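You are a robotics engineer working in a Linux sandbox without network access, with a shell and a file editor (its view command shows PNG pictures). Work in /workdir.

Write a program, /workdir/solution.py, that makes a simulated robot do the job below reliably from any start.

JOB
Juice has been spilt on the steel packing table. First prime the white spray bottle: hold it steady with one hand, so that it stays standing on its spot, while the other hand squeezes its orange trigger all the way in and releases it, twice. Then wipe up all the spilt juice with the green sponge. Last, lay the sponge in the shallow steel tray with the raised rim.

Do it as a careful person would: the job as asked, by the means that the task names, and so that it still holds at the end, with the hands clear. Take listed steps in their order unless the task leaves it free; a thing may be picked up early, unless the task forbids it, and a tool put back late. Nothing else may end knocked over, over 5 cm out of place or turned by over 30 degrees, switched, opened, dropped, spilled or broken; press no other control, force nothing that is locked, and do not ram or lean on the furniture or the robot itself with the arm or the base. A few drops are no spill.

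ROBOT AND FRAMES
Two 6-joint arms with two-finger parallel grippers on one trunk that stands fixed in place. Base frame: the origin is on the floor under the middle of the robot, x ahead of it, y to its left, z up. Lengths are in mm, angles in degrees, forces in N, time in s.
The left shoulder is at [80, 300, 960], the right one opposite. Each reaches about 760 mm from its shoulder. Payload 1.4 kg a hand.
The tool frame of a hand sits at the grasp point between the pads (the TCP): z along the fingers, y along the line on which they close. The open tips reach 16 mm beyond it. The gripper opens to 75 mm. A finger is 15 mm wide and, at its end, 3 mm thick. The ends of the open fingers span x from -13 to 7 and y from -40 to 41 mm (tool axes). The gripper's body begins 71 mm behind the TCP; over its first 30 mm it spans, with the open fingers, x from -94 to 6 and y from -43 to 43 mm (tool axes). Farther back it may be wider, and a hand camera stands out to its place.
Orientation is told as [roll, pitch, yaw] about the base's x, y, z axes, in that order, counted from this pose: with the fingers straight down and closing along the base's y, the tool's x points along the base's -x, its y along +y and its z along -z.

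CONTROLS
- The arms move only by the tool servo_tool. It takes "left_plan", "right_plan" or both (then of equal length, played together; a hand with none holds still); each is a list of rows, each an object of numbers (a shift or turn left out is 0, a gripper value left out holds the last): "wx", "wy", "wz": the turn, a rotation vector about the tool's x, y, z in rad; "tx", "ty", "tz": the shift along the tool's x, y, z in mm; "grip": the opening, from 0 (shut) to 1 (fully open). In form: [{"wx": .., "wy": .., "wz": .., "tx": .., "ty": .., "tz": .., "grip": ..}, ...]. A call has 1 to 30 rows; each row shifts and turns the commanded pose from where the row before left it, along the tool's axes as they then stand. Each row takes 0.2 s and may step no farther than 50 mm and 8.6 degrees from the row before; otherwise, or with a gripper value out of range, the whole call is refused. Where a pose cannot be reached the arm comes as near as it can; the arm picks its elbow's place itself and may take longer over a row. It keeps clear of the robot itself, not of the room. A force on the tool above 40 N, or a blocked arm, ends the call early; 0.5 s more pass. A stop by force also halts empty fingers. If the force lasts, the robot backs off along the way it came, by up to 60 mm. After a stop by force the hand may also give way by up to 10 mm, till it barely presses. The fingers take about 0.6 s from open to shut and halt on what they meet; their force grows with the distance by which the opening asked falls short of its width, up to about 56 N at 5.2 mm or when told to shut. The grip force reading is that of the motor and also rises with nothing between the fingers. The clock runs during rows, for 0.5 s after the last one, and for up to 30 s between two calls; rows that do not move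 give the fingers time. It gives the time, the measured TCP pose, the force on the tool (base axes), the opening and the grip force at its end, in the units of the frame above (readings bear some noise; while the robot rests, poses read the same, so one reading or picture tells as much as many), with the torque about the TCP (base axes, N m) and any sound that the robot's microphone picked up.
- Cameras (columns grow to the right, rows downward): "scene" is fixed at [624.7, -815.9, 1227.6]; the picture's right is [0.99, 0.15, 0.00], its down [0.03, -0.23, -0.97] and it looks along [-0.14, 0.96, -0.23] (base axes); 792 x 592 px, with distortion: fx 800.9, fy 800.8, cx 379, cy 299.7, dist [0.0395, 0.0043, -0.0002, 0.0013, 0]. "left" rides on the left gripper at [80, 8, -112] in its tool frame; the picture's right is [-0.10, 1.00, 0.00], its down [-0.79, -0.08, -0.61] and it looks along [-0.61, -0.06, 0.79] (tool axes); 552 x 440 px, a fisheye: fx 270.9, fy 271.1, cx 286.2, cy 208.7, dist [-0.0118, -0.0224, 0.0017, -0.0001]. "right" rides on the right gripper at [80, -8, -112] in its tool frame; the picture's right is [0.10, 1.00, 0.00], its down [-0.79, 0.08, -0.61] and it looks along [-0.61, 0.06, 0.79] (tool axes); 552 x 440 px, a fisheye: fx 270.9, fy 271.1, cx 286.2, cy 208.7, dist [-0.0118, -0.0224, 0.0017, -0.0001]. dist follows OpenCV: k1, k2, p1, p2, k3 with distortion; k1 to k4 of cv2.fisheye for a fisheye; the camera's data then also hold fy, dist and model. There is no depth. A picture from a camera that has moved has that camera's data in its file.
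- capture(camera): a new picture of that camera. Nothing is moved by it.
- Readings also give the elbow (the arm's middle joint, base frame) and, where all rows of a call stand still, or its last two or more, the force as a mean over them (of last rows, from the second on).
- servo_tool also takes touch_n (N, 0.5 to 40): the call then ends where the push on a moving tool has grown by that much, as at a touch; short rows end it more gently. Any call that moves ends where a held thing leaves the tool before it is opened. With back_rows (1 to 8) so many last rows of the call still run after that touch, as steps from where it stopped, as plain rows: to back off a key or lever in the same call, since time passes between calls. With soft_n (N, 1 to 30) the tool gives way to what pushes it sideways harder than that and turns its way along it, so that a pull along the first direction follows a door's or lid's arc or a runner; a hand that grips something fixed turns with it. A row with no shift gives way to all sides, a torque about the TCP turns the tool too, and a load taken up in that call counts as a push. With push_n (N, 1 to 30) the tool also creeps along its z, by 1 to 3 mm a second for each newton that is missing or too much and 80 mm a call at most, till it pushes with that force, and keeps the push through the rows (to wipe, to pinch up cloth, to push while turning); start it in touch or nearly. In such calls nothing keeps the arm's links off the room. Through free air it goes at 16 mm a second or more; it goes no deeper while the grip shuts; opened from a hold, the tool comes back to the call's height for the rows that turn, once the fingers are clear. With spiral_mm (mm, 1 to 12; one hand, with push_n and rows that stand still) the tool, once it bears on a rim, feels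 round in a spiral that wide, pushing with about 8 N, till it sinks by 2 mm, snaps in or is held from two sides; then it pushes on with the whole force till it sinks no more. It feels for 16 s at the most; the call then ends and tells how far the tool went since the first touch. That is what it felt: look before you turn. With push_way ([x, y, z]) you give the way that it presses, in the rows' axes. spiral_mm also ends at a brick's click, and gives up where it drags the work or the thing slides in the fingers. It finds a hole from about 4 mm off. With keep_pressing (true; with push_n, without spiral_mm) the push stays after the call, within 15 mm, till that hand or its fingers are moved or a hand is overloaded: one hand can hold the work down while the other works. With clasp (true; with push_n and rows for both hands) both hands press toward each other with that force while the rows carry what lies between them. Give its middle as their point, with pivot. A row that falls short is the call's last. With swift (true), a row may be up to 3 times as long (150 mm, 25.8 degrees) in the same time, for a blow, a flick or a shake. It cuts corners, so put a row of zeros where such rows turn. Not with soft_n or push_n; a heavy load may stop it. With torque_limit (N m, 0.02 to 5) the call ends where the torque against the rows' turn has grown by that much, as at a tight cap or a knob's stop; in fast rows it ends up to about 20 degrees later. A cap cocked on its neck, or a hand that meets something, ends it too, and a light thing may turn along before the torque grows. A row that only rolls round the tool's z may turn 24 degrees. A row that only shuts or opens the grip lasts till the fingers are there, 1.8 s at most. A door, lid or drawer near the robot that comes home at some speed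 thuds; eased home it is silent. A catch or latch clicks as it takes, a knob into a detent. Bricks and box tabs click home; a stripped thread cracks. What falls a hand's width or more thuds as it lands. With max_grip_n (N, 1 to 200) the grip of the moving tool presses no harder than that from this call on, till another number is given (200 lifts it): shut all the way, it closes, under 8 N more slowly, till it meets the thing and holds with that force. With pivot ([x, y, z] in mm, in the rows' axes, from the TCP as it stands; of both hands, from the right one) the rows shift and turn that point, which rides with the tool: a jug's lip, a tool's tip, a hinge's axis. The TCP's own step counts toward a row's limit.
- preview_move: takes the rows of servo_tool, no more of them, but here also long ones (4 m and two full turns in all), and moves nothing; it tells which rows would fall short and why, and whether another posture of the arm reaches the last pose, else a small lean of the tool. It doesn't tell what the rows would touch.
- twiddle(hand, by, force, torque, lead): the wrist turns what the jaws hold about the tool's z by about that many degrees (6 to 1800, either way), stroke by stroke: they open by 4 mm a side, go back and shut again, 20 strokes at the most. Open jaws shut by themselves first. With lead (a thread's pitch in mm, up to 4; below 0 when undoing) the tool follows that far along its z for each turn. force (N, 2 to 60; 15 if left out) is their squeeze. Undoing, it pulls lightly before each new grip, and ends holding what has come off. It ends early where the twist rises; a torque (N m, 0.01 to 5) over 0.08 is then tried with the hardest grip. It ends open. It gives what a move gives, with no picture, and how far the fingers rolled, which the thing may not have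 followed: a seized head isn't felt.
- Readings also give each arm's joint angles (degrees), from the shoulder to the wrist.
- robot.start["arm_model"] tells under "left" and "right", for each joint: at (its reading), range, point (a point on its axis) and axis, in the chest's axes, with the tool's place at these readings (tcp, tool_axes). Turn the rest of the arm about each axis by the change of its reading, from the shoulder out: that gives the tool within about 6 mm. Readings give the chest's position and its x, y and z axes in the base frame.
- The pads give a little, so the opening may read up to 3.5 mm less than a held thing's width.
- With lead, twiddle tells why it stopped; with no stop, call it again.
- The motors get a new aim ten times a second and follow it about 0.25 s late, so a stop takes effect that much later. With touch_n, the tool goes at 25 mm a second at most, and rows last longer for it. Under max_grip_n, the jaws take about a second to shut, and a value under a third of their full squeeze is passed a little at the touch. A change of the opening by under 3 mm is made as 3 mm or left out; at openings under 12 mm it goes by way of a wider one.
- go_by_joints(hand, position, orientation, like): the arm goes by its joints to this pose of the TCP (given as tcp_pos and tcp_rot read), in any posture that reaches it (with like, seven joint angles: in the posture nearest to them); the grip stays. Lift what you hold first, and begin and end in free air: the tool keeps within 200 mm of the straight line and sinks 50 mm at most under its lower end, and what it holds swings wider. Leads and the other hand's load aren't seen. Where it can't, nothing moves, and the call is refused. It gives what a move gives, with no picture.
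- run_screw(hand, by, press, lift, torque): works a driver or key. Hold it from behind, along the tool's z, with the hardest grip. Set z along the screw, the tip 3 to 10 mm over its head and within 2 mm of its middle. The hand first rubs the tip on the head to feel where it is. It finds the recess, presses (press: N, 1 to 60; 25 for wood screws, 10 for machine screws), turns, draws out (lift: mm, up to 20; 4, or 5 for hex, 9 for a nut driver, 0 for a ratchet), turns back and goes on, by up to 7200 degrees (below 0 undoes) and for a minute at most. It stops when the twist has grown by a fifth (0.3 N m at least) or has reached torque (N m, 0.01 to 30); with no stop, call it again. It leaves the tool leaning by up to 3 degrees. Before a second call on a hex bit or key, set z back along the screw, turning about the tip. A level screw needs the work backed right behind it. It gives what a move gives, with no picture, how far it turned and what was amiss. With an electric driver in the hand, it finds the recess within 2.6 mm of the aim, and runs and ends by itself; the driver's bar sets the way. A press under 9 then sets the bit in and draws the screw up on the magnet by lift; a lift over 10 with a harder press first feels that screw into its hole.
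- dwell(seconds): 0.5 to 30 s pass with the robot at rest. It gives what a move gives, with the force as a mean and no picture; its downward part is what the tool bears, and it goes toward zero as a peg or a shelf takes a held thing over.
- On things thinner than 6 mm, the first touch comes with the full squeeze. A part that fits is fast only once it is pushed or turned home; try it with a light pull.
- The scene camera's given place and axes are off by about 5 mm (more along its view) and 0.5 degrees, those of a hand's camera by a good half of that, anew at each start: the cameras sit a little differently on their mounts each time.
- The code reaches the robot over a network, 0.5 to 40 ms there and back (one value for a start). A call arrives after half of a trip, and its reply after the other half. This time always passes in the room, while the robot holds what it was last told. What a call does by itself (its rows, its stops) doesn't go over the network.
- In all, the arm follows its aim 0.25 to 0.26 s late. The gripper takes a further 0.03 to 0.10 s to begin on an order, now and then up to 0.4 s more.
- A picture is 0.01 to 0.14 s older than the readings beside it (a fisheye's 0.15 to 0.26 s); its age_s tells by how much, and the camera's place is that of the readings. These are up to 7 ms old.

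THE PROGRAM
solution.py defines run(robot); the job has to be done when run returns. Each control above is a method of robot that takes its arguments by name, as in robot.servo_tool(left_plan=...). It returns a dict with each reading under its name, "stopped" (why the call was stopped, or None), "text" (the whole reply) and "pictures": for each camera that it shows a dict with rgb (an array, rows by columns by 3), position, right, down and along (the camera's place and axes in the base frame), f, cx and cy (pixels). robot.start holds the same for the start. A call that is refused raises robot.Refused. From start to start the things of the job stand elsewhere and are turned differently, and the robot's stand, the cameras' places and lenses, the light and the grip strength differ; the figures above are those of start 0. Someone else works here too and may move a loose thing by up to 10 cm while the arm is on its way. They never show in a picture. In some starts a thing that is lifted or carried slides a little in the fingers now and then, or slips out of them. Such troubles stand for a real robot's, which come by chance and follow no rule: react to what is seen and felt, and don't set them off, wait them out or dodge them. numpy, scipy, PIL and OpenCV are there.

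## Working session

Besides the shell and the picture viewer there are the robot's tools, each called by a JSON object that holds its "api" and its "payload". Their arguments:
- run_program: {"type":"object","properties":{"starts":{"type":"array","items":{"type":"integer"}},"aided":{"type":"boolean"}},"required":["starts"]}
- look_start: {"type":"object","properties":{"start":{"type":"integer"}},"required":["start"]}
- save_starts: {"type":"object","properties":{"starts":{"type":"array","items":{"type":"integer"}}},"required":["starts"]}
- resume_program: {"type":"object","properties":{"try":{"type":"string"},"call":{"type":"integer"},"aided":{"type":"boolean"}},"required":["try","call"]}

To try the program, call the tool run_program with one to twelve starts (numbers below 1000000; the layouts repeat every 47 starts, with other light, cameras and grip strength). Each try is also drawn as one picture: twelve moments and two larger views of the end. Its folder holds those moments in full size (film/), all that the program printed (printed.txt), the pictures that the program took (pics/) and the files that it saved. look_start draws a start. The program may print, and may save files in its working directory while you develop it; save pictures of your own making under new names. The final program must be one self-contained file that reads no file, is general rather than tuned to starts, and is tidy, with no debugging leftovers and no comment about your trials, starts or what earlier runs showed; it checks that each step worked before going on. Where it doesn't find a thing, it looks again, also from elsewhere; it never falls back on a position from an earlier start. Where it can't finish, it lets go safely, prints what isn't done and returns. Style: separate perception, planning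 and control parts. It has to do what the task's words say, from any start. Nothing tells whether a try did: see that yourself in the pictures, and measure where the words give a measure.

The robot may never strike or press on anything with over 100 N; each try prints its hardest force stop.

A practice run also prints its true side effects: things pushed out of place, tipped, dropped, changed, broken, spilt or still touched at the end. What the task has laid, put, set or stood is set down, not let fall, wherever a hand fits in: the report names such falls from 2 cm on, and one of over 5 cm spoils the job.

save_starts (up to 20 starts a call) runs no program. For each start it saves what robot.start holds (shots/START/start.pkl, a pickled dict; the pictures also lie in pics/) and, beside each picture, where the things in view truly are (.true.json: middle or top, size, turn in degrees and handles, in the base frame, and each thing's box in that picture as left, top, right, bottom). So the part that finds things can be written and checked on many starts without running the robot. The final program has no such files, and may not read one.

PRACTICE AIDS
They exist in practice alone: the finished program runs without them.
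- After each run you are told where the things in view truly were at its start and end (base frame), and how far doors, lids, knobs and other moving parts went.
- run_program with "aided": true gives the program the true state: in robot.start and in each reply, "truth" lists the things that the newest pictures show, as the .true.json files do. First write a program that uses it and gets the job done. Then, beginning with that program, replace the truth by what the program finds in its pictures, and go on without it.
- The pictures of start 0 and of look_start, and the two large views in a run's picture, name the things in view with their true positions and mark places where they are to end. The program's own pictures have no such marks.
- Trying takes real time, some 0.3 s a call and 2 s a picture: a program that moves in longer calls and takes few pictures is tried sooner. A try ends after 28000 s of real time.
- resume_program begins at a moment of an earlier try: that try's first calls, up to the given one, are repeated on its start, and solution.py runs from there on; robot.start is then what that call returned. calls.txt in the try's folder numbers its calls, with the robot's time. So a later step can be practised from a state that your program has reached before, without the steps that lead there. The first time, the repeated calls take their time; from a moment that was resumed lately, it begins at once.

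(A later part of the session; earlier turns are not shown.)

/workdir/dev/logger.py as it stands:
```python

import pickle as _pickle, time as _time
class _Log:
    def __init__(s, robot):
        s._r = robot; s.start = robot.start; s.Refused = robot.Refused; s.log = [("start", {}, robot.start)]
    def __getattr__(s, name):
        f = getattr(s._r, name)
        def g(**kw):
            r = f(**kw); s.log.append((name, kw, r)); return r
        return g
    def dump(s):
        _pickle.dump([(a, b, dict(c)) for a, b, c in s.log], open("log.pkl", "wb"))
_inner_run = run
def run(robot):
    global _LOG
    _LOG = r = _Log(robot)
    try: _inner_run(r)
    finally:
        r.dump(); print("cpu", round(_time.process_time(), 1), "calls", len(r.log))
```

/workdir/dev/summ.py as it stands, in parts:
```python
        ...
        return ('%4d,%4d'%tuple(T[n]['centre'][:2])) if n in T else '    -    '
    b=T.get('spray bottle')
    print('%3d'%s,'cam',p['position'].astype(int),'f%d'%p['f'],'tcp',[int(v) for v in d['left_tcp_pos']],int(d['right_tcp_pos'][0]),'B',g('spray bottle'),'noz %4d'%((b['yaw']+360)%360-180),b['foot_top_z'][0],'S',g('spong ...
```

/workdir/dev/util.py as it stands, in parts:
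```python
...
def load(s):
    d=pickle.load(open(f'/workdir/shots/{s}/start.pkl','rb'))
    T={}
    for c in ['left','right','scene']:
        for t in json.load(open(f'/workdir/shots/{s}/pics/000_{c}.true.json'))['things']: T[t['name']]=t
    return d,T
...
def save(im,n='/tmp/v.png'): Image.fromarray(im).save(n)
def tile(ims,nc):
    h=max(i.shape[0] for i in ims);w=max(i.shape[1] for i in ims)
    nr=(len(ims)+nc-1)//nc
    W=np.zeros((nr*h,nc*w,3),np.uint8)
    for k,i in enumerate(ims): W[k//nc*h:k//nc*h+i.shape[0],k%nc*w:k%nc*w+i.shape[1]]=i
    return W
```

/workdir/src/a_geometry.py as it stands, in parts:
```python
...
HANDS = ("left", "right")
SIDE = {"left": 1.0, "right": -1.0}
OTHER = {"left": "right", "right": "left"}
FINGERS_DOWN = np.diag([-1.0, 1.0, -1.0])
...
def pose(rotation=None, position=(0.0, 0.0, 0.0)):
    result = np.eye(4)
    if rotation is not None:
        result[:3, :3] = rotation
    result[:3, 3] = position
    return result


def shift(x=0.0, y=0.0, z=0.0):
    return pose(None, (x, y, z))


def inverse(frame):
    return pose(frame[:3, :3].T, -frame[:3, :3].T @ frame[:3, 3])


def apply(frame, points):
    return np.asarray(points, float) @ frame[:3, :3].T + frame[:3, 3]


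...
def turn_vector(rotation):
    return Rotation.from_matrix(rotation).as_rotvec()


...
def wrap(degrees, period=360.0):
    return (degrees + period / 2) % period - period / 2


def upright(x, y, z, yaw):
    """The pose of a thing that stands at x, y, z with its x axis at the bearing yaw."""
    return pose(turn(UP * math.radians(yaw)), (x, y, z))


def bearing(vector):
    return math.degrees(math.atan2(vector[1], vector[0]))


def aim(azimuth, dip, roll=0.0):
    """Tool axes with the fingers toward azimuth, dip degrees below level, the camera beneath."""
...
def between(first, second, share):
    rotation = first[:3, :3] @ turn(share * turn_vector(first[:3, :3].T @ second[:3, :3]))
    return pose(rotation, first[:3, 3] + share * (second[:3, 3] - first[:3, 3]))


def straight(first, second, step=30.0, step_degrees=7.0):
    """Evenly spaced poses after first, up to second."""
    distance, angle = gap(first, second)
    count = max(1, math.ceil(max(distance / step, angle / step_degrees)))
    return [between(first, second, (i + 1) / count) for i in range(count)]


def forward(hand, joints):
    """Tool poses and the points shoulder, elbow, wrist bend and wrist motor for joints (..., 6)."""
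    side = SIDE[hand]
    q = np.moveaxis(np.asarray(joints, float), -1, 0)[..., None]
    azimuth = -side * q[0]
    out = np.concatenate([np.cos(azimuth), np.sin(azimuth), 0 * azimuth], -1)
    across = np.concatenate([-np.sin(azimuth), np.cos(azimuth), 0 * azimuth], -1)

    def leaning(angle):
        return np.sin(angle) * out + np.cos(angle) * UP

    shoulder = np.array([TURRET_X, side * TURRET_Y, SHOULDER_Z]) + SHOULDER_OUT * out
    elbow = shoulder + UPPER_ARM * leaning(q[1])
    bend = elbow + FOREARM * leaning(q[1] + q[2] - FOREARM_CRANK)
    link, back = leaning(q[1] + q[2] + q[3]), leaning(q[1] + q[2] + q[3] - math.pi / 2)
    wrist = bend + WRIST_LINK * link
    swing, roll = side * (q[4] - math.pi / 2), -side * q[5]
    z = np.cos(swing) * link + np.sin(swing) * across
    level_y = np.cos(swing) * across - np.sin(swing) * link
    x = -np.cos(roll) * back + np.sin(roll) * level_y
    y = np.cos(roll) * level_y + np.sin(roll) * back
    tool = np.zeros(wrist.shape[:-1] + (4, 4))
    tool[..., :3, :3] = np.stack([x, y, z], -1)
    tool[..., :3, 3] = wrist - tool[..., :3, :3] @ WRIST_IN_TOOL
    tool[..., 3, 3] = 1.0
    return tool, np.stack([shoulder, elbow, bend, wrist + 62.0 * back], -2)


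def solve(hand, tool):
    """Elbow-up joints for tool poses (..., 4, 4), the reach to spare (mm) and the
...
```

View /tmp/v.png

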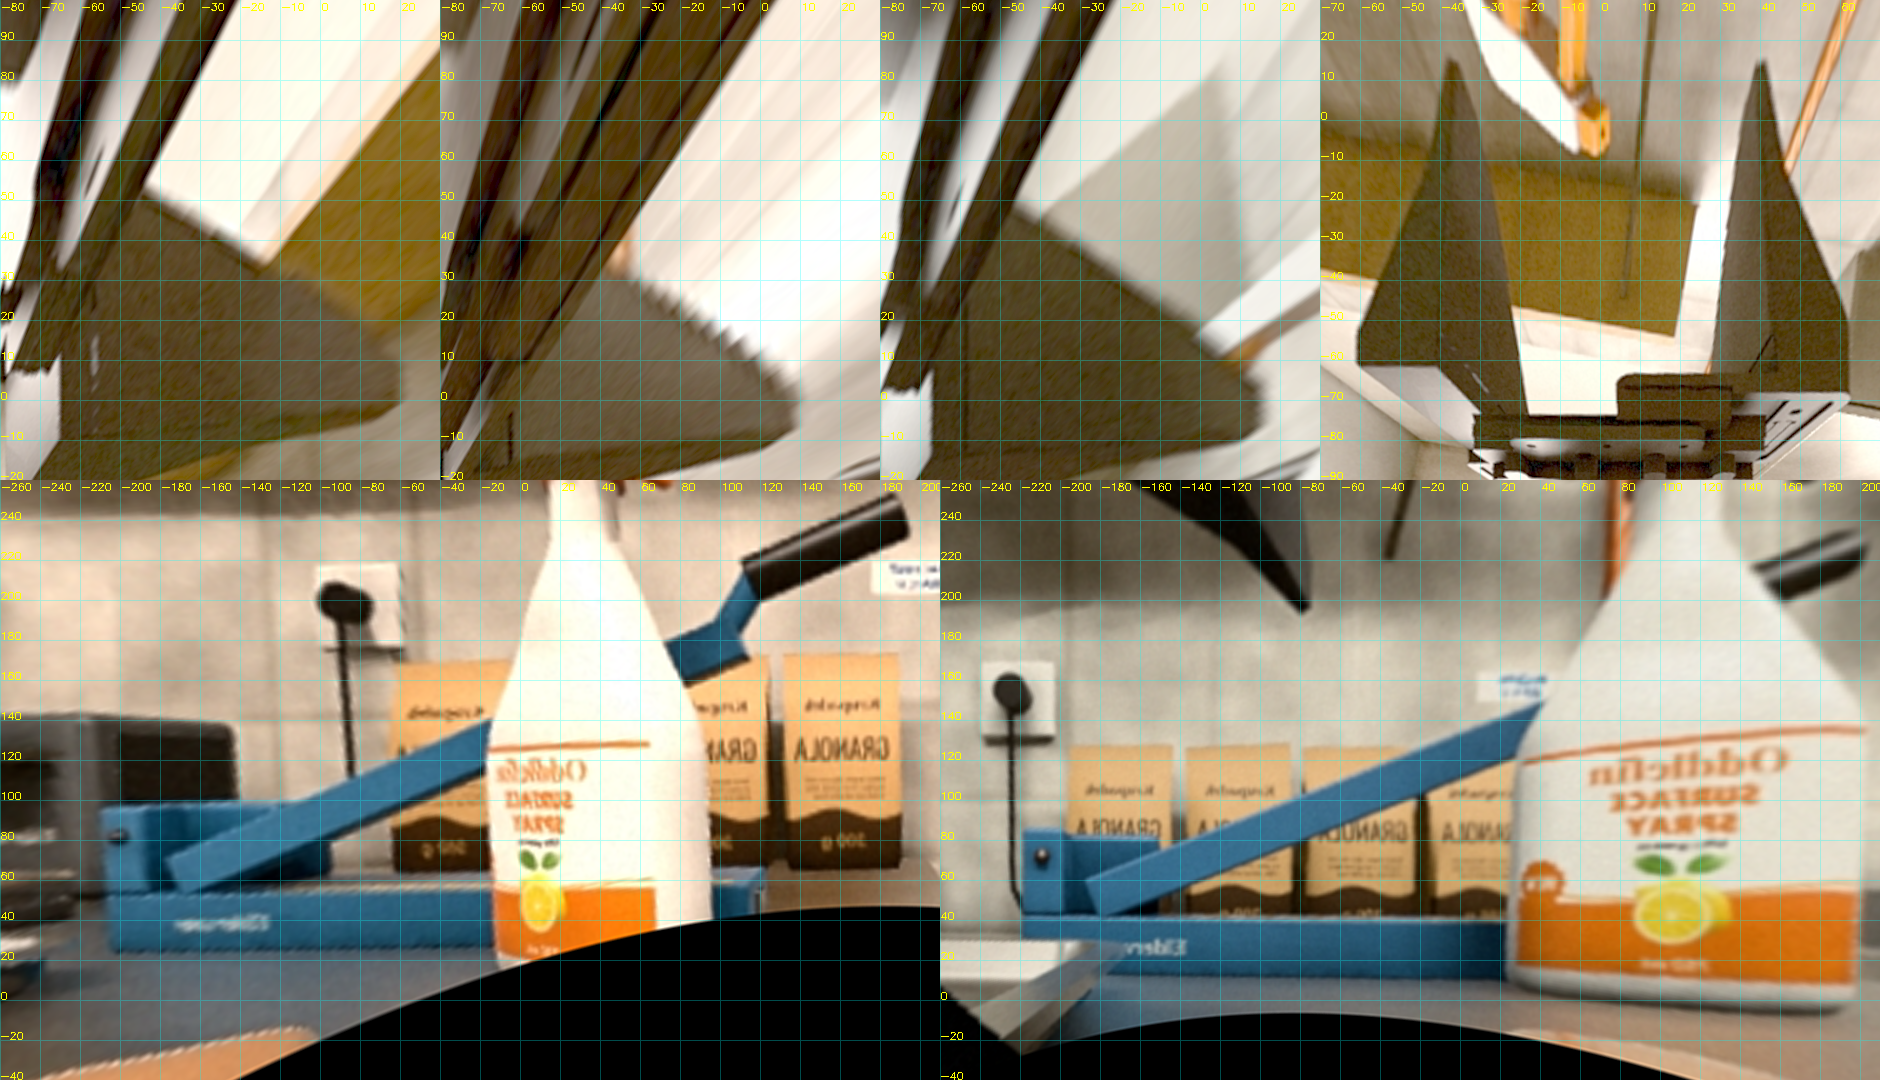

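```bash
cd /workdir; cat > dev/plan0.py <<'E'
import sys;sys.path.insert(0,'/workdir/dev')
exec(open('/workdir/src/a_geometry.py').read())
from util import load
from functools import lru_cache
from scipy.spatial.distance import cdist
BZ=[0,98,110,140,172,182,205];BA=[54,54,51,34,17,14,14];BB=[29,29,28,22,15,14,14]
@lru_cache(None)
def balls(w):
    o=[]
    for s in(-1,1):
        for z,x0,x1 in[(13,4,-8),(5,6,-13),(-6,7,-20),(-18,9,-29),(-32,11,-40),(-45,12,-58),(-59,13,-92)]:
            r=max(2.5,(3+(16-z)*.31)/2)
            for x in np.linspace(x0-r,x1+r,max(2,math.ceil((x0-x1-2*r)/max(1.5*r,7))+1)):o.append((x,s*(w/2+r),z,r))
    nf=len(o)
    for x in np.linspace(-84,-4,5):
        for y in np.linspace(-33,33,4):o.append((x,y,-78,12))
    for z in(-105,-130,-155,-175):o.append((-44,0,z,31))
    o+=[(-82,0,-98,18),(88,0,-121,21)]+[(x,0,-122,8) for x in(0,20,40,60)]
    return np.array(o,float),nf
def body(hand,T,w):
    b,nf=balls(w);q,sp,room=solve(hand,T);_,P=forward(hand,q)
    pts=np.einsum('nij,kj->nki',T[:,:3,:3],b[:,:3])+T[:,None,:3,3]
    arm=[P[:,3],P[:,2]]+[P[:,2]+(P[:,1]-P[:,2])*t for t in(.2,.4,.6,.8,1)]
    return np.concatenate([pts,np.stack(arm,1)],1),np.r_[b[:,3],[42,40,36,36,36,36,45]],nf,sp,room
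def box(p,lo,hi):
    d=np.maximum(np.array(lo)-p,p-np.array(hi));return np.linalg.norm(np.maximum(d,0),axis=-1)+np.minimum(d.max(-1),0)
def rod(p,a,b,r):
    a=np.array(a,float);v=np.array(b)-a;t=np.clip((p-a)@v/(v@v),0,1);return np.linalg.norm(p-a-t[...,None]*v,axis=-1)-r
def d_body(p):
    z=p[...,2];a=np.interp(z,BZ,BA);b=np.interp(z,BZ,BB)
    return np.maximum(np.hypot(np.maximum(abs(p[...,0])-(a-b),0),p[...,1])-b,z-238)
def d_head(p): return np.minimum(box(p,(-40,-13,238),(59,13,270)),box(p,(-43,-13,225),(-30,13,250)))
def d_trig(p): return box(p,(36,-7.5,199),(48,7.5,246))
def d_seal(p): return np.min([box(p,(-15,-205,0),(52,115,32)),box(p,(-15,-205,0),(52,-130,75)),rod(p,(0,-170,40),(0,104,151),15),rod(p,(0,104,151),(0,120,188),10),rod(p,(0,115,186),(0,183,214),13)],0)
def plan(Bp,Sp,others,verbose=True):
    Bi=inverse(Bp);Si=inverse(Sp)
    def env(P,r):
        d=np.minimum(d_seal(apply(Si,P)),P[...,2]-900)
        for F,lo,hi in others:d=np.minimum(d,box(apply(inverse(F),P),lo,hi))
        return (d-r).min(-1)
    H=[];S=[]
    for e in(0,180):
        for mis in(-24,-12,0,12,24):
            for dip in(-20,-10,0,10,20,35,50):
                for h,back in[(50,25),(70,25),(90,28),(110,26),(125,20),(140,14),(155,8)]:
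                    H.append((('body',e+mis,dip,h),pose(aim(e+mis,dip),(-back*math.cos(math.radians(e)),0,h)),56,abs(mis)/12))
            if abs(mis)<13:
              for dip in(-20,-10,0,10,20,35,50):
                H.append((('head',e+mis,dip,254),pose(aim(e+mis,dip),(-18 if e==0 else 28,0,254)),26,1+abs(mis)/6))
    for az in range(0,360,12):
        for dip in(-20,-10,0,10,20,35):
            H.append((('neck',az,dip,182),pose(aim(az,dip),(0,0,182))@shift(z=-4),28,1))
            H.append((('shoulder',az,dip,158),pose(aim(az,dip),(0,0,158))@shift(z=-4),48,2))
    for e in(90,-90):
        for mis in(-24,-18,-12,-6,0,6,12,18,24):
            for dip in(-20,-10,0,10,20,30,40):
                S.append((('sq',e,mis,dip),pose(aim(e+mis,dip),(15.5,0,204))@shift(z=-6+31*abs(math.sin(math.radians(mis)))),75,(mis/10)**2+(dip/30)**2))
    def filt(hand,C,hold):
        T=Bp@np.array([c[1] for c in C]);out=[]
        e=np.full(len(C),99.);sw=[]
        for bk in(0,25,60):
            P,r,nf,sp_,room_=body(hand,T@shift(z=-bk),75);sw.append(P)
            if bk==0:sp,room=sp_,room_
            else: room=np.minimum(room,room_+6)
            pb=apply(Bi,P);db=np.minimum(d_body(pb),d_trig(pb))-r;dh=d_head(pb)-r
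            e=np.min([e,env(P,r),db[:,nf:].min(1),dh[:,nf:].min(1)],0)
            kind=np.array([c[0][0] for c in C])
            e=np.minimum(e,np.where(kind=='head',99,dh[:,:nf].min(1)+5))
            if hold:e=np.minimum(e,np.where(kind=='head',99,(d_trig(pb)-r)[:,:nf].min(1)+3))
        for i,c in enumerate(C):
            if sp[i]>1 and room[i]>3 and e[i]>8:
                cost=c[3]+max(0,20-e[i])/4+max(0,12-sp[i])/5+max(0,8-room[i])/3
                if hold:P,r,*_=body(hand,T[i:i+1],c[2]);out.append((cost,c[0],P[0],r,e[i],sp[i]))
                else: out.append((cost,c[0],np.vstack([p[i] for p in sw]),np.tile(r,3),e[i],sp[i]))
        return sorted(out,key=lambda c:c[0])
    best=(99,None);cnt=[]
    for hh in HANDS:
        Hs=filt(hh,[h for h in H if h[0][0] in KINDS],True);Ss=filt(OTHER[hh],S,False);cnt+=[len(Hs),len(Ss)]
        for a in Hs:
            for b in Ss:
                if a[0]+b[0]>=best[0]:break
                g=(cdist(a[2],b[2])-a[3][:,None]-b[3]).min()
                c=a[0]+b[0]+max(0,25-g)/4
                if g>8 and c<best[0]:best=(round(c,1),hh,a[1],round(a[4]),round(a[5]),b[1],round(b[4]),round(b[5]),'gap',round(g))
    return best,cnt
KINDS=sys.argv[1].split(',')
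for s in range(47):
    d,T=load(s);b=T['spray bottle'];c=T['sponge']['centre'];t=T['shallow steel tray']
    Bp=upright(*b['centre'][:2],900,b['yaw']+180)@shift(x=-1.5)
    o=[(upright(c[0],c[1],900,20),(-43,-28,0),(43,28,30)),(upright(*t['centre'][:2],900,t['yaw']),(-106,-81,0),(106,81,22))]
    r=plan(Bp,upright(c[0]+283,c[1]-107,900,0),o)
    print(s,int(np.hypot(Bp[0,3]-60,Bp[1,3]+300)),int(wrap(b['yaw']+180)),str(r).replace('np.float64','').replace("'",""))
E
time python3 dev/plan0.py body,head,neck,shoulder
```

```text
0 765 120 (((6.2), left, (head, 180, 0, 254), 35, 11, (sq, -90, 0, -20), 12, 5, gap, 20), [65, 2, 4, 12])
1 918 8 ((99, None), [1, 0, 0, 0])
2 695 -170 (((7.6), left, (head, 180, 20, 254), 31, 47, (sq, -90, -12, -20), 12, 4, gap, 20), [67, 6, 42, 6])
3 736 40 ((99, None), [97, 0, 69, 0])
4 693 -68 (((3.7), left, (head, 0, 10, 254), 42, 54, (sq, 90, 0, -20), 11, 66, gap, 27), [83, 11, 26, 4])
5 781 -34 ((99, None), [126, 0, 0, 1])
6 728 8 ((99, None), [113, 0, 43, 0])
7 686 -2 ((99, None), [121, 0, 80, 0])
8 761 126 (((3.9), left, (head, 180, 10, 254), 33, 23, (sq, -90, 0, -20), 12, 10, gap, 26), [61, 4, 3, 11])
9 768 -171 ((99, None), [38, 0, 13, 2])
10 736 35 (((3.9), right, (body, 12, 10, 110), 23, 34, (sq, -90, 0, -10), 9, 107, gap, 25), [107, 0, 68, 7])
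11 735 -103 (((11.7), right, (head, 168, -10, 254), 33, 4, (sq, 90, 0, -20), 10, 177, gap, 9), [44, 3, 28, 11])
12 818 -23 ((99, None), [37, 0, 0, 0])
13 771 96 ((99, None), [52, 0, 0, 11])
14 718 -94 (((10.7), left, (body, 24, 0, 125), 16, 111, (sq, 90, 12, -10), 10, 17, gap, 10), [47, 7, 33, 9])
15 905 -169 ((99, None), [1, 0, 0, 0])
16 689 -19 (((3.5), left, (head, 0, 20, 254), 40, 46, (sq, 90, 0, -20), 12, 27, gap, 28), [113, 5, 50, 0])
17 723 108 (((9.5), left, (head, 192, -10, 254), 33, 25, (sq, -90, 0, -20), 12, 40, gap, 9), [49, 8, 22, 12])
18 699 -70 (((4.1), left, (body, 0, 10, 110), 23, 89, (sq, 90, 12, -10), 10, 61, gap, 25), [96, 9, 17, 5])
19 778 -14 ((99, None), [139, 0, 0, 0])
20 732 -175 (((9.0), left, (head, 180, 35, 254), 32, 23, (sq, -90, -18, -20), 12, 7, gap, 19), [79, 4, 15, 2])
21 755 14 ((99, None), [123, 0, 11, 0])
22 915 21 ((99, None), [0, 0, 0, 0])
23 718 -18 (((3.5), left, (head, 0, 35, 254), 39, 24, (sq, 90, 0, -20), 12, 15, gap, 28), [131, 3, 24, 0])
24 795 54 ((99, None), [69, 0, 0, 5])
25 697 121 (((4.5), left, (head, 180, 20, 254), 31, 34, (sq, -90, 0, -10), 9, 56, gap, 22), [74, 9, 30, 9])
26 835 75 ((99, None), [26, 0, 0, 8])
27 685 178 (((3.5), left, (head, 180, 20, 254), 31, 68, (sq, -90, 0, -20), 12, 16, gap, 31), [69, 11, 47, 3])
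28 703 19 ((99, None), [108, 0, 67, 0])
29 666 -52 (((3.5), left, (head, 0, 10, 254), 42, 26, (sq, 90, 0, -20), 12, 98, gap, 27), [127, 12, 36, 0])
30 803 -107 ((99, None), [20, 0, 0, 12])
31 741 -53 (((3.8), left, (body, 0, 10, 110), 23, 106, (sq, 90, 12, -20), 12, 19, gap, 25), [123, 8, 7, 6])
32 710 -160 (((6.8), right, (head, 180, 0, 254), 35, 18, (sq, 90, 0, -10), 9, 114, gap, 13), [71, 0, 46, 8])
33 815 -136 ((99, None), [37, 0, 0, 12])
34 782 90 ((99, None), [26, 0, 0, 12])
35 781 82 ((99, None), [43, 0, 0, 12])
36 666 -160 (((5.5), right, (head, 180, 10, 254), 33, 29, (sq, 90, 0, -10), 9, 116, gap, 18), [62, 4, 67, 10])
37 683 -121 (((4.6), right, (head, 180, 0, 254), 35, 33, (sq, 90, 0, -20), 12, 158, gap, 20), [45, 6, 78, 12])
38 747 178 (((16.0), left, (head, 168, 20, 254), 30, 56, (sq, -90, -24, -20), 11, 5, gap, 12), [72, 1, 10, 1])
39 924 -10 ((99, None), [30, 0, 0, 0])
40 703 -148 (((5.2), right, (head, 180, 0, 254), 35, 37, (sq, 90, 0, -20), 12, 133, gap, 20), [69, 0, 74, 11])
41 861 153 ((99, None), [91, 0, 0, 9])
42 900 -1 ((99, None), [2, 0, 0, 0])
43 717 61 (((3.8), right, (body, 0, 10, 110), 23, 30, (sq, -90, -12, -20), 12, 126, gap, 25), [53, 0, 74, 12])
44 732 -151 (((7.6), right, (head, 180, 0, 254), 35, 8, (sq, 90, 0, -10), 9, 119, gap, 13), [61, 0, 47, 10])
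45 729 -10 ((99, None), [132, 0, 20, 0])
46 698 95 (((9.0), right, (body, -12, 0, 125), 8, 13, (sq, -90, -12, 0), 8, 154, gap, 22), [51, 2, 50, 9])
real	0m29.141s
user	0m27.655s
sys	0m1.548s
```

```bash
cd /workdir; cat > dev/e2.py <<'E'
def rd(r,h): return pose(Rotation.from_euler('xyz',r[h+'_tcp_rot'],degrees=True).as_matrix()@FINGERS_DOWN,r[h+'_tcp_pos'])
def rows(a,ps):
    o=[]
    for p in ps:
        d=inverse(a)@p;w=turn_vector(d[:3,:3]);o.append(dict(zip(['wx','wy','wz','tx','ty','tz'],map(float,[*w,*d[:3,3]]))));a=p
    return o
PO=[{'left':pose(aim(-25,58),(370,150,1120)),'right':pose(aim(10,58),(370,-190,1120))},
    {'left':pose(aim(-10,22),(360,220,1150)),'right':pose(aim(40,22),(340,-100,1150))}]
def run(robot):
    np.set_printoptions(precision=1,suppress=True,linewidth=200)
    cmd={h:rd(robot.start,h) for h in HANDS}
    def go(T):
        n=max(len(straight(cmd[h],T[h])) for h in T)
        r=robot.servo_tool(**{h+'_plan':rows(cmd[h],[between(cmd[h],T[h],min(1,(i+1)/n)) for i in range(n+2)]) for h in T});cmd.update(T)
        if r['stopped'] or 'reach' in r['text']: print(r['text'])
    go({h:pose(aim(0,85),(cmd[h][0,3],cmd[h][1,3],1020)) for h in HANDS})
    for T in PO:
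        go(T)
        for h in T: robot.capture(camera=h)
    b=[t for t in robot.start['truth'] if t['name']=='spray bottle'][0]['centre']
    for h,z in [('left',1100),('right',1080)]:
        az=bearing([b[0]-60,b[1]-300*SIDE[h]]);d=math.hypot(b[0]-60,b[1]-300*SIDE[h])
        go({h:pose(aim(az,0),(b[0],b[1],z))@shift(z=-max(170,d-640))}); robot.capture(camera=h); go({h:PO[1][h]})
    robot.capture(camera='scene')
E
cat src/a_geometry.py dev/e2.py dev/logger.py > solution.py; python3 -c "
from solution import *
for T in PO:
  for h in T: print(np.degrees(solve(h,T[h])[0]).round(),apply(T[h],[80,0,-112]).round())"
```

```text
[26.  3. 71. 74. 91.  1.] [ 255.  204. 1173.]
[21.  0. 74. 74. 96. 10.] [ 245. -212. 1173.]
[ 19. -34. 114.  32.  98.   3.] [ 228.  243. 1118.]
[ 33. -27. 111.  28.  83.  -3.] [ 237. -186. 1118.]
```

{"api": "run_program", "payload": {"starts": [1,3,4,12,26,29], "aided": true}}

```text
start 1: the program ran to its end; ended at 19 s after 14 calls; force stops 0; side effects: none; picture: runs/005_start1/film.png
truly, at the start (base frame, mm): spray bottle middle [821.0, 216.0, 1035.0], turned -172.0 degrees; third spray bottle trigger middle [858.0, 222.0, 1125.0], turned to -0.0 degrees (shut 0.0, open 20.0); sponge middle [480.0, 130.0, 915.0]; shallow steel tray middle [549.0, -190.0, 911.0], turned 176.0 degrees; label scale print button middle [606.0, -488.0, 919.0], slid to -0.0 (shut 0.0, open 3.0); label scale tare button middle [606.0, -522.0, 919.0], slid to -0.0 (shut 0.0, open 3.0); label scale middle [716.0, -430.0, 909.0], turned -90.0 degrees
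truly, at the end (base frame, mm): spray bottle middle [821.0, 216.0, 1035.0], turned -172.0 degrees; third spray bottle trigger middle [858.0, 222.0, 1125.0], turned to -0.0 degrees (shut 0.0, open 20.0); sponge middle [480.0, 130.0, 915.0]; shallow steel tray middle [549.0, -190.0, 911.0], turned 176.0 degrees
truly, parts that move: third spray bottle trigger turns from 0 (shut) to 20 (open) degrees: -0 at the start, -0 to -0 on the way, -0 at the end; label scale print button slides from 0 (shut) to 3 (open) mm: -0 at the start, -0 to -0 on the way, -0 at the end; label scale tare button slides from 0 (shut) to 3 (open) mm: -0 at the start, -0 to -0 on the way, -0 at the end; bag sealer bar turns from 0 (shut) to 22 (open) degrees: 22 at the start, 22 to 22 on the way, 22 at the end; stopcock turns from 90 (shut) to 0 (open) degrees: 0 at the start, 0 to 0 on the way, 0 at the end
cpu 0.7 calls 15

start 3: the program ran to its end; ended at 16 s after 14 calls; force stops 0; side effects: none; picture: runs/005_start3/film.png
truly, at the start (base frame, mm): spray bottle middle [651.0, 142.0, 1035.0], turned -140.0 degrees; third spray bottle trigger middle [679.0, 165.0, 1125.0], turned to -0.0 degrees (shut 0.0, open 20.0); sponge middle [430.0, 130.0, 915.0]; shallow steel tray middle [529.0, -197.0, 911.0], turned -1.0 degrees; label scale print button middle [562.0, -488.0, 919.0], slid to -0.0 (shut 0.0, open 3.0); label scale tare button middle [562.0, -522.0, 919.0], slid to -0.0 (shut 0.0, open 3.0); label scale middle [672.0, -430.0, 909.0], turned -90.0 degrees; label scale pan middle [696.0, -430.0, 929.0], slid to 0.2 (shut 0.0, open 9.0); bag sealer bar middle [713.0, 23.0, 1019.0], turned to 22.0 degrees (shut 0.0, open 22.0); rye loaf middle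 [505.0, -700.0, 937.0], turned 20.0 degrees
truly, at the end (base frame, mm): spray bottle middle [651.0, 142.0, 1035.0], turned -140.0 degrees; third spray bottle trigger middle [679.0, 165.0, 1125.0], turned to -0.0 degrees (shut 0.0, open 20.0); sponge middle [430.0, 130.0, 915.0]; shallow steel tray middle [529.0, -197.0, 911.0], turned -1.0 degrees; bag sealer bar middle [713.0, 23.0, 1019.0], turned to 22.0 degrees (shut 0.0, open 22.0)
truly, parts that move: third spray bottle trigger turns from 0 (shut) to 20 (open) degrees: -0 at the start, -0 to -0 on the way, -0 at the end; label scale print button slides from 0 (shut) to 3 (open) mm: -0 at the start, -0 to -0 on the way, -0 at the end; label scale tare button slides from 0 (shut) to 3 (open) mm: -0 at the start, -0 to -0 on the way, -0 at the end; label scale pan slides from 0 (shut) to 9 (open) mm: 0.2 at the start, 0.2 to 0.2 on the way, 0.2 at the end; bag sealer bar turns from 0 (shut) to 22 (open) degrees: 22 at the start, 22 to 22 on the way, 22 at the end
cpu 0.7 calls 15

start 4: the program ran to its end; ended at 15 s after 14 calls; force stops 0; side effects: none; picture: runs/005_start4/film.png
truly, at the start (base frame, mm): spray bottle middle [545.0, 195.0, 1035.0], turned 112.0 degrees; third spray bottle trigger middle [558.0, 161.0, 1125.0], turned to -0.0 degrees (shut 0.0, open 20.0); sponge middle [430.0, 180.0, 915.0]; shallow steel tray middle [568.0, -160.0, 911.0], turned 136.0 degrees; label scale print button middle [517.0, -471.0, 919.0], slid to -0.0 (shut 0.0, open 3.0); label scale tare button middle [517.0, -505.0, 919.0], slid to -0.0 (shut 0.0, open 3.0); label scale middle [627.0, -413.0, 909.0], turned -90.0 degrees; label scale pan middle [651.0, -413.0, 929.0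], slid to 0.2 (shut 0.0, open 9.0); rye loaf middle [460.0, -683.0, 937.0], turned 20.0 degrees
truly, at the end (base frame, mm): spray bottle middle [545.0, 195.0, 1035.0], turned 112.0 degrees; third spray bottle trigger middle [558.0, 161.0, 1125.0], turned to -0.0 degrees (shut 0.0, open 20.0); sponge middle [430.0, 180.0, 915.0]; shallow steel tray middle [568.0, -160.0, 911.0], turned 136.0 degrees; bag sealer bar middle [713.0, 73.0, 1019.0], turned to 22.0 degrees (shut 0.0, open 22.0)
truly, parts that move: third spray bottle trigger turns from 0 (shut) to 20 (open) degrees: -0 at the start, -0 to -0 on the way, -0 at the end; label scale print button slides from 0 (shut) to 3 (open) mm: -0 at the start, -0 to -0 on the way, -0 at the end; label scale tare button slides from 0 (shut) to 3 (open) mm: -0 at the start, -0 to -0 on the way, -0 at the end; label scale pan slides from 0 (shut) to 9 (open) mm: 0.2 at the start, 0.2 to 0.2 on the way, 0.2 at the end; bag sealer bar turns from 0 (shut) to 22 (open) degrees: 22 at the start, 22 to 22 on the way, 22 at the end
cpu 0.7 calls 15

start 12: the program ran to its end; ended at 18 s after 14 calls; force stops 0; side effects: none; picture: runs/005_start12/film.png
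truly, at the start (base frame, mm): spray bottle middle [707.0, 203.0, 1035.0], turned 157.0 degrees; third spray bottle trigger middle [741.0, 189.0, 1125.0], turned to -0.0 degrees (shut 0.0, open 20.0); sponge middle [380.0, 130.0, 915.0]; shallow steel tray middle [486.0, -195.0, 911.0], turned -21.0 degrees; label scale print button middle [513.0, -488.0, 919.0], slid to -0.0 (shut 0.0, open 3.0); label scale tare button middle [513.0, -522.0, 919.0], slid to -0.0 (shut 0.0, open 3.0); rye loaf middle [456.0, -700.0, 937.0], turned 20.0 degrees; label scale middle [623.0, -430.0, 909.0], turned -90.0 degrees; label scale pan middle [647.0, -430.0, 929.0], slid to 0.2 (shut 0.0, open 9.0)
truly, at the end (base frame, mm): spray bottle middle [707.0, 203.0, 1035.0], turned 157.0 degrees; third spray bottle trigger middle [741.0, 189.0, 1125.0], turned to -0.0 degrees (shut 0.0, open 20.0); sponge middle [380.0, 130.0, 915.0]; shallow steel tray middle [486.0, -195.0, 911.0], turned -21.0 degrees; bag sealer bar middle [663.0, 23.0, 1019.0], turned to 22.0 degrees (shut 0.0, open 22.0)
truly, parts that move: third spray bottle trigger turns from 0 (shut) to 20 (open) degrees: -0 at the start, -0 to -0 on the way, -0 at the end; label scale print button slides from 0 (shut) to 3 (open) mm: -0 at the start, -0 to -0 on the way, -0 at the end; label scale tare button slides from 0 (shut) to 3 (open) mm: -0 at the start, -0 to -0 on the way, -0 at the end; label scale pan slides from 0 (shut) to 9 (open) mm: 0.2 at the start, 0.2 to 0.2 on the way, 0.2 at the end; bag sealer bar turns from 0 (shut) to 22 (open) degrees: 22 at the start, 22 to 22 on the way, 22 at the end; stopcock turns from 90 (shut) to 0 (open) degrees: 0 at the start, 0 to 0 on the way, 0 at the end
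cpu 0.6 calls 15

start 26: the program ran to its end; ended at 18 s after 14 calls; force stops 0; side effects: none; picture: runs/005_start26/film.png
truly, at the start (base frame, mm): spray bottle middle [753.0, 169.0, 1035.0], turned -105.0 degrees; third spray bottle trigger middle [762.0, 205.0, 1125.0], turned to -0.0 degrees (shut 0.0, open 20.0); sponge middle [530.0, 130.0, 915.0]; shallow steel tray middle [564.0, -195.0, 911.0], turned 86.0 degrees; label scale print button middle [582.0, -488.0, 919.0], slid to -0.0 (shut 0.0, open 3.0); label scale tare button middle [582.0, -522.0, 919.0], slid to -0.0 (shut 0.0, open 3.0); label scale middle [692.0, -430.0, 909.0], turned -90.0 degrees; label scale pan middle [716.0, -430.0, 929.0], slid to 0.2 (shut 0.0, open 9.0); rye loaf middle [525.0, -700.0, 937.0], turned 20.0 degrees
truly, at the end (base frame, mm): spray bottle middle [753.0, 169.0, 1035.0], turned -105.0 degrees; third spray bottle trigger middle [762.0, 205.0, 1125.0], turned to -0.0 degrees (shut 0.0, open 20.0); sponge middle [530.0, 130.0, 915.0]; shallow steel tray middle [564.0, -195.0, 911.0], turned 86.0 degrees
truly, parts that move: third spray bottle trigger turns from 0 (shut) to 20 (open) degrees: -0 at the start, -0 to -0 on the way, -0 at the end; label scale print button slides from 0 (shut) to 3 (open) mm: -0 at the start, -0 to -0 on the way, -0 at the end; label scale tare button slides from 0 (shut) to 3 (open) mm: -0 at the start, -0 to -0 on the way, -0 at the end; label scale pan slides from 0 (shut) to 9 (open) mm: 0.2 at the start, 0.2 to 0.2 on the way, 0.2 at the end; bag sealer bar turns from 0 (shut) to 22 (open) degrees: 22 at the start, 22 to 22 on the way, 22 at the end
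cpu 0.6 calls 15

start 29: the program ran to its end; ended at 16 s after 14 calls; force stops 0; side effects: none; picture: runs/005_start29/film.png
truly, at the start (base frame, mm): spray bottle middle [642.0, 26.0, 1035.0], turned 128.0 degrees; third spray bottle trigger middle [664.0, -3.0, 1125.0], turned to -0.0 degrees (shut 0.0, open 20.0); sponge middle [430.0, 80.0, 915.0]; shallow steel tray middle [575.0, -255.0, 911.0], turned 175.0 degrees; label scale print button middle [566.0, -538.0, 919.0], slid to -0.0 (shut 0.0, open 3.0); label scale tare button middle [566.0, -572.0, 919.0], slid to -0.0 (shut 0.0, open 3.0); label scale middle [676.0, -480.0, 909.0], turned -90.0 degrees; label scale pan middle [700.0, -480.0, 929.0], slid to 0.2 (shut 0.0, open 9.0)
truly, at the end (base frame, mm): spray bottle middle [642.0, 26.0, 1035.0], turned 128.0 degrees; third spray bottle trigger middle [664.0, -3.0, 1125.0], turned to -0.0 degrees (shut 0.0, open 20.0); sponge middle [430.0, 80.0, 915.0]; shallow steel tray middle [575.0, -255.0, 911.0], turned 175.0 degrees; bag sealer bar middle [713.0, -27.0, 1019.0], turned to 22.0 degrees (shut 0.0, open 22.0)
truly, parts that move: third spray bottle trigger turns from 0 (shut) to 20 (open) degrees: -0 at the start, -0 to -0 on the way, -0 at the end; label scale print button slides from 0 (shut) to 3 (open) mm: -0 at the start, -0 to -0 on the way, -0 at the end; label scale tare button slides from 0 (shut) to 3 (open) mm: -0 at the start, -0 to -0 on the way, -0 at the end; label scale pan slides from 0 (shut) to 9 (open) mm: 0.2 at the start, 0.2 to 0.2 on the way, 0.2 at the end; bag sealer bar turns from 0 (shut) to 22 (open) degrees: 22 at the start, 22 to 22 on the way, 22 at the end
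cpu 0.7 calls 15
```

```bash
cd /workdir/dev; cat >> util.py <<'E'
def pics(run):
    L=pickle.load(open(run+'/log.pkl','rb'));last=None;P=[]
    for i,(n,k,r) in enumerate(L):
        if 'left_tcp_pos' in r: last=r
        for c,p in r['pictures'].items(): P.append((c,p,last,r.get('truth')))
    return P
def snum(run): return int(run.split('start')[-1].split('_')[0])
E
python3 -c "
from util import *
ims=[]
for s in [1,4,12]:
    ims+=[p['rgb'][::-1,::-1][110:,30:-30] for c,p,_,_ in pics(f'../runs/005_start{s}')[3:7]]
save(tile(ims,4))"
```

```text
(no output)
```

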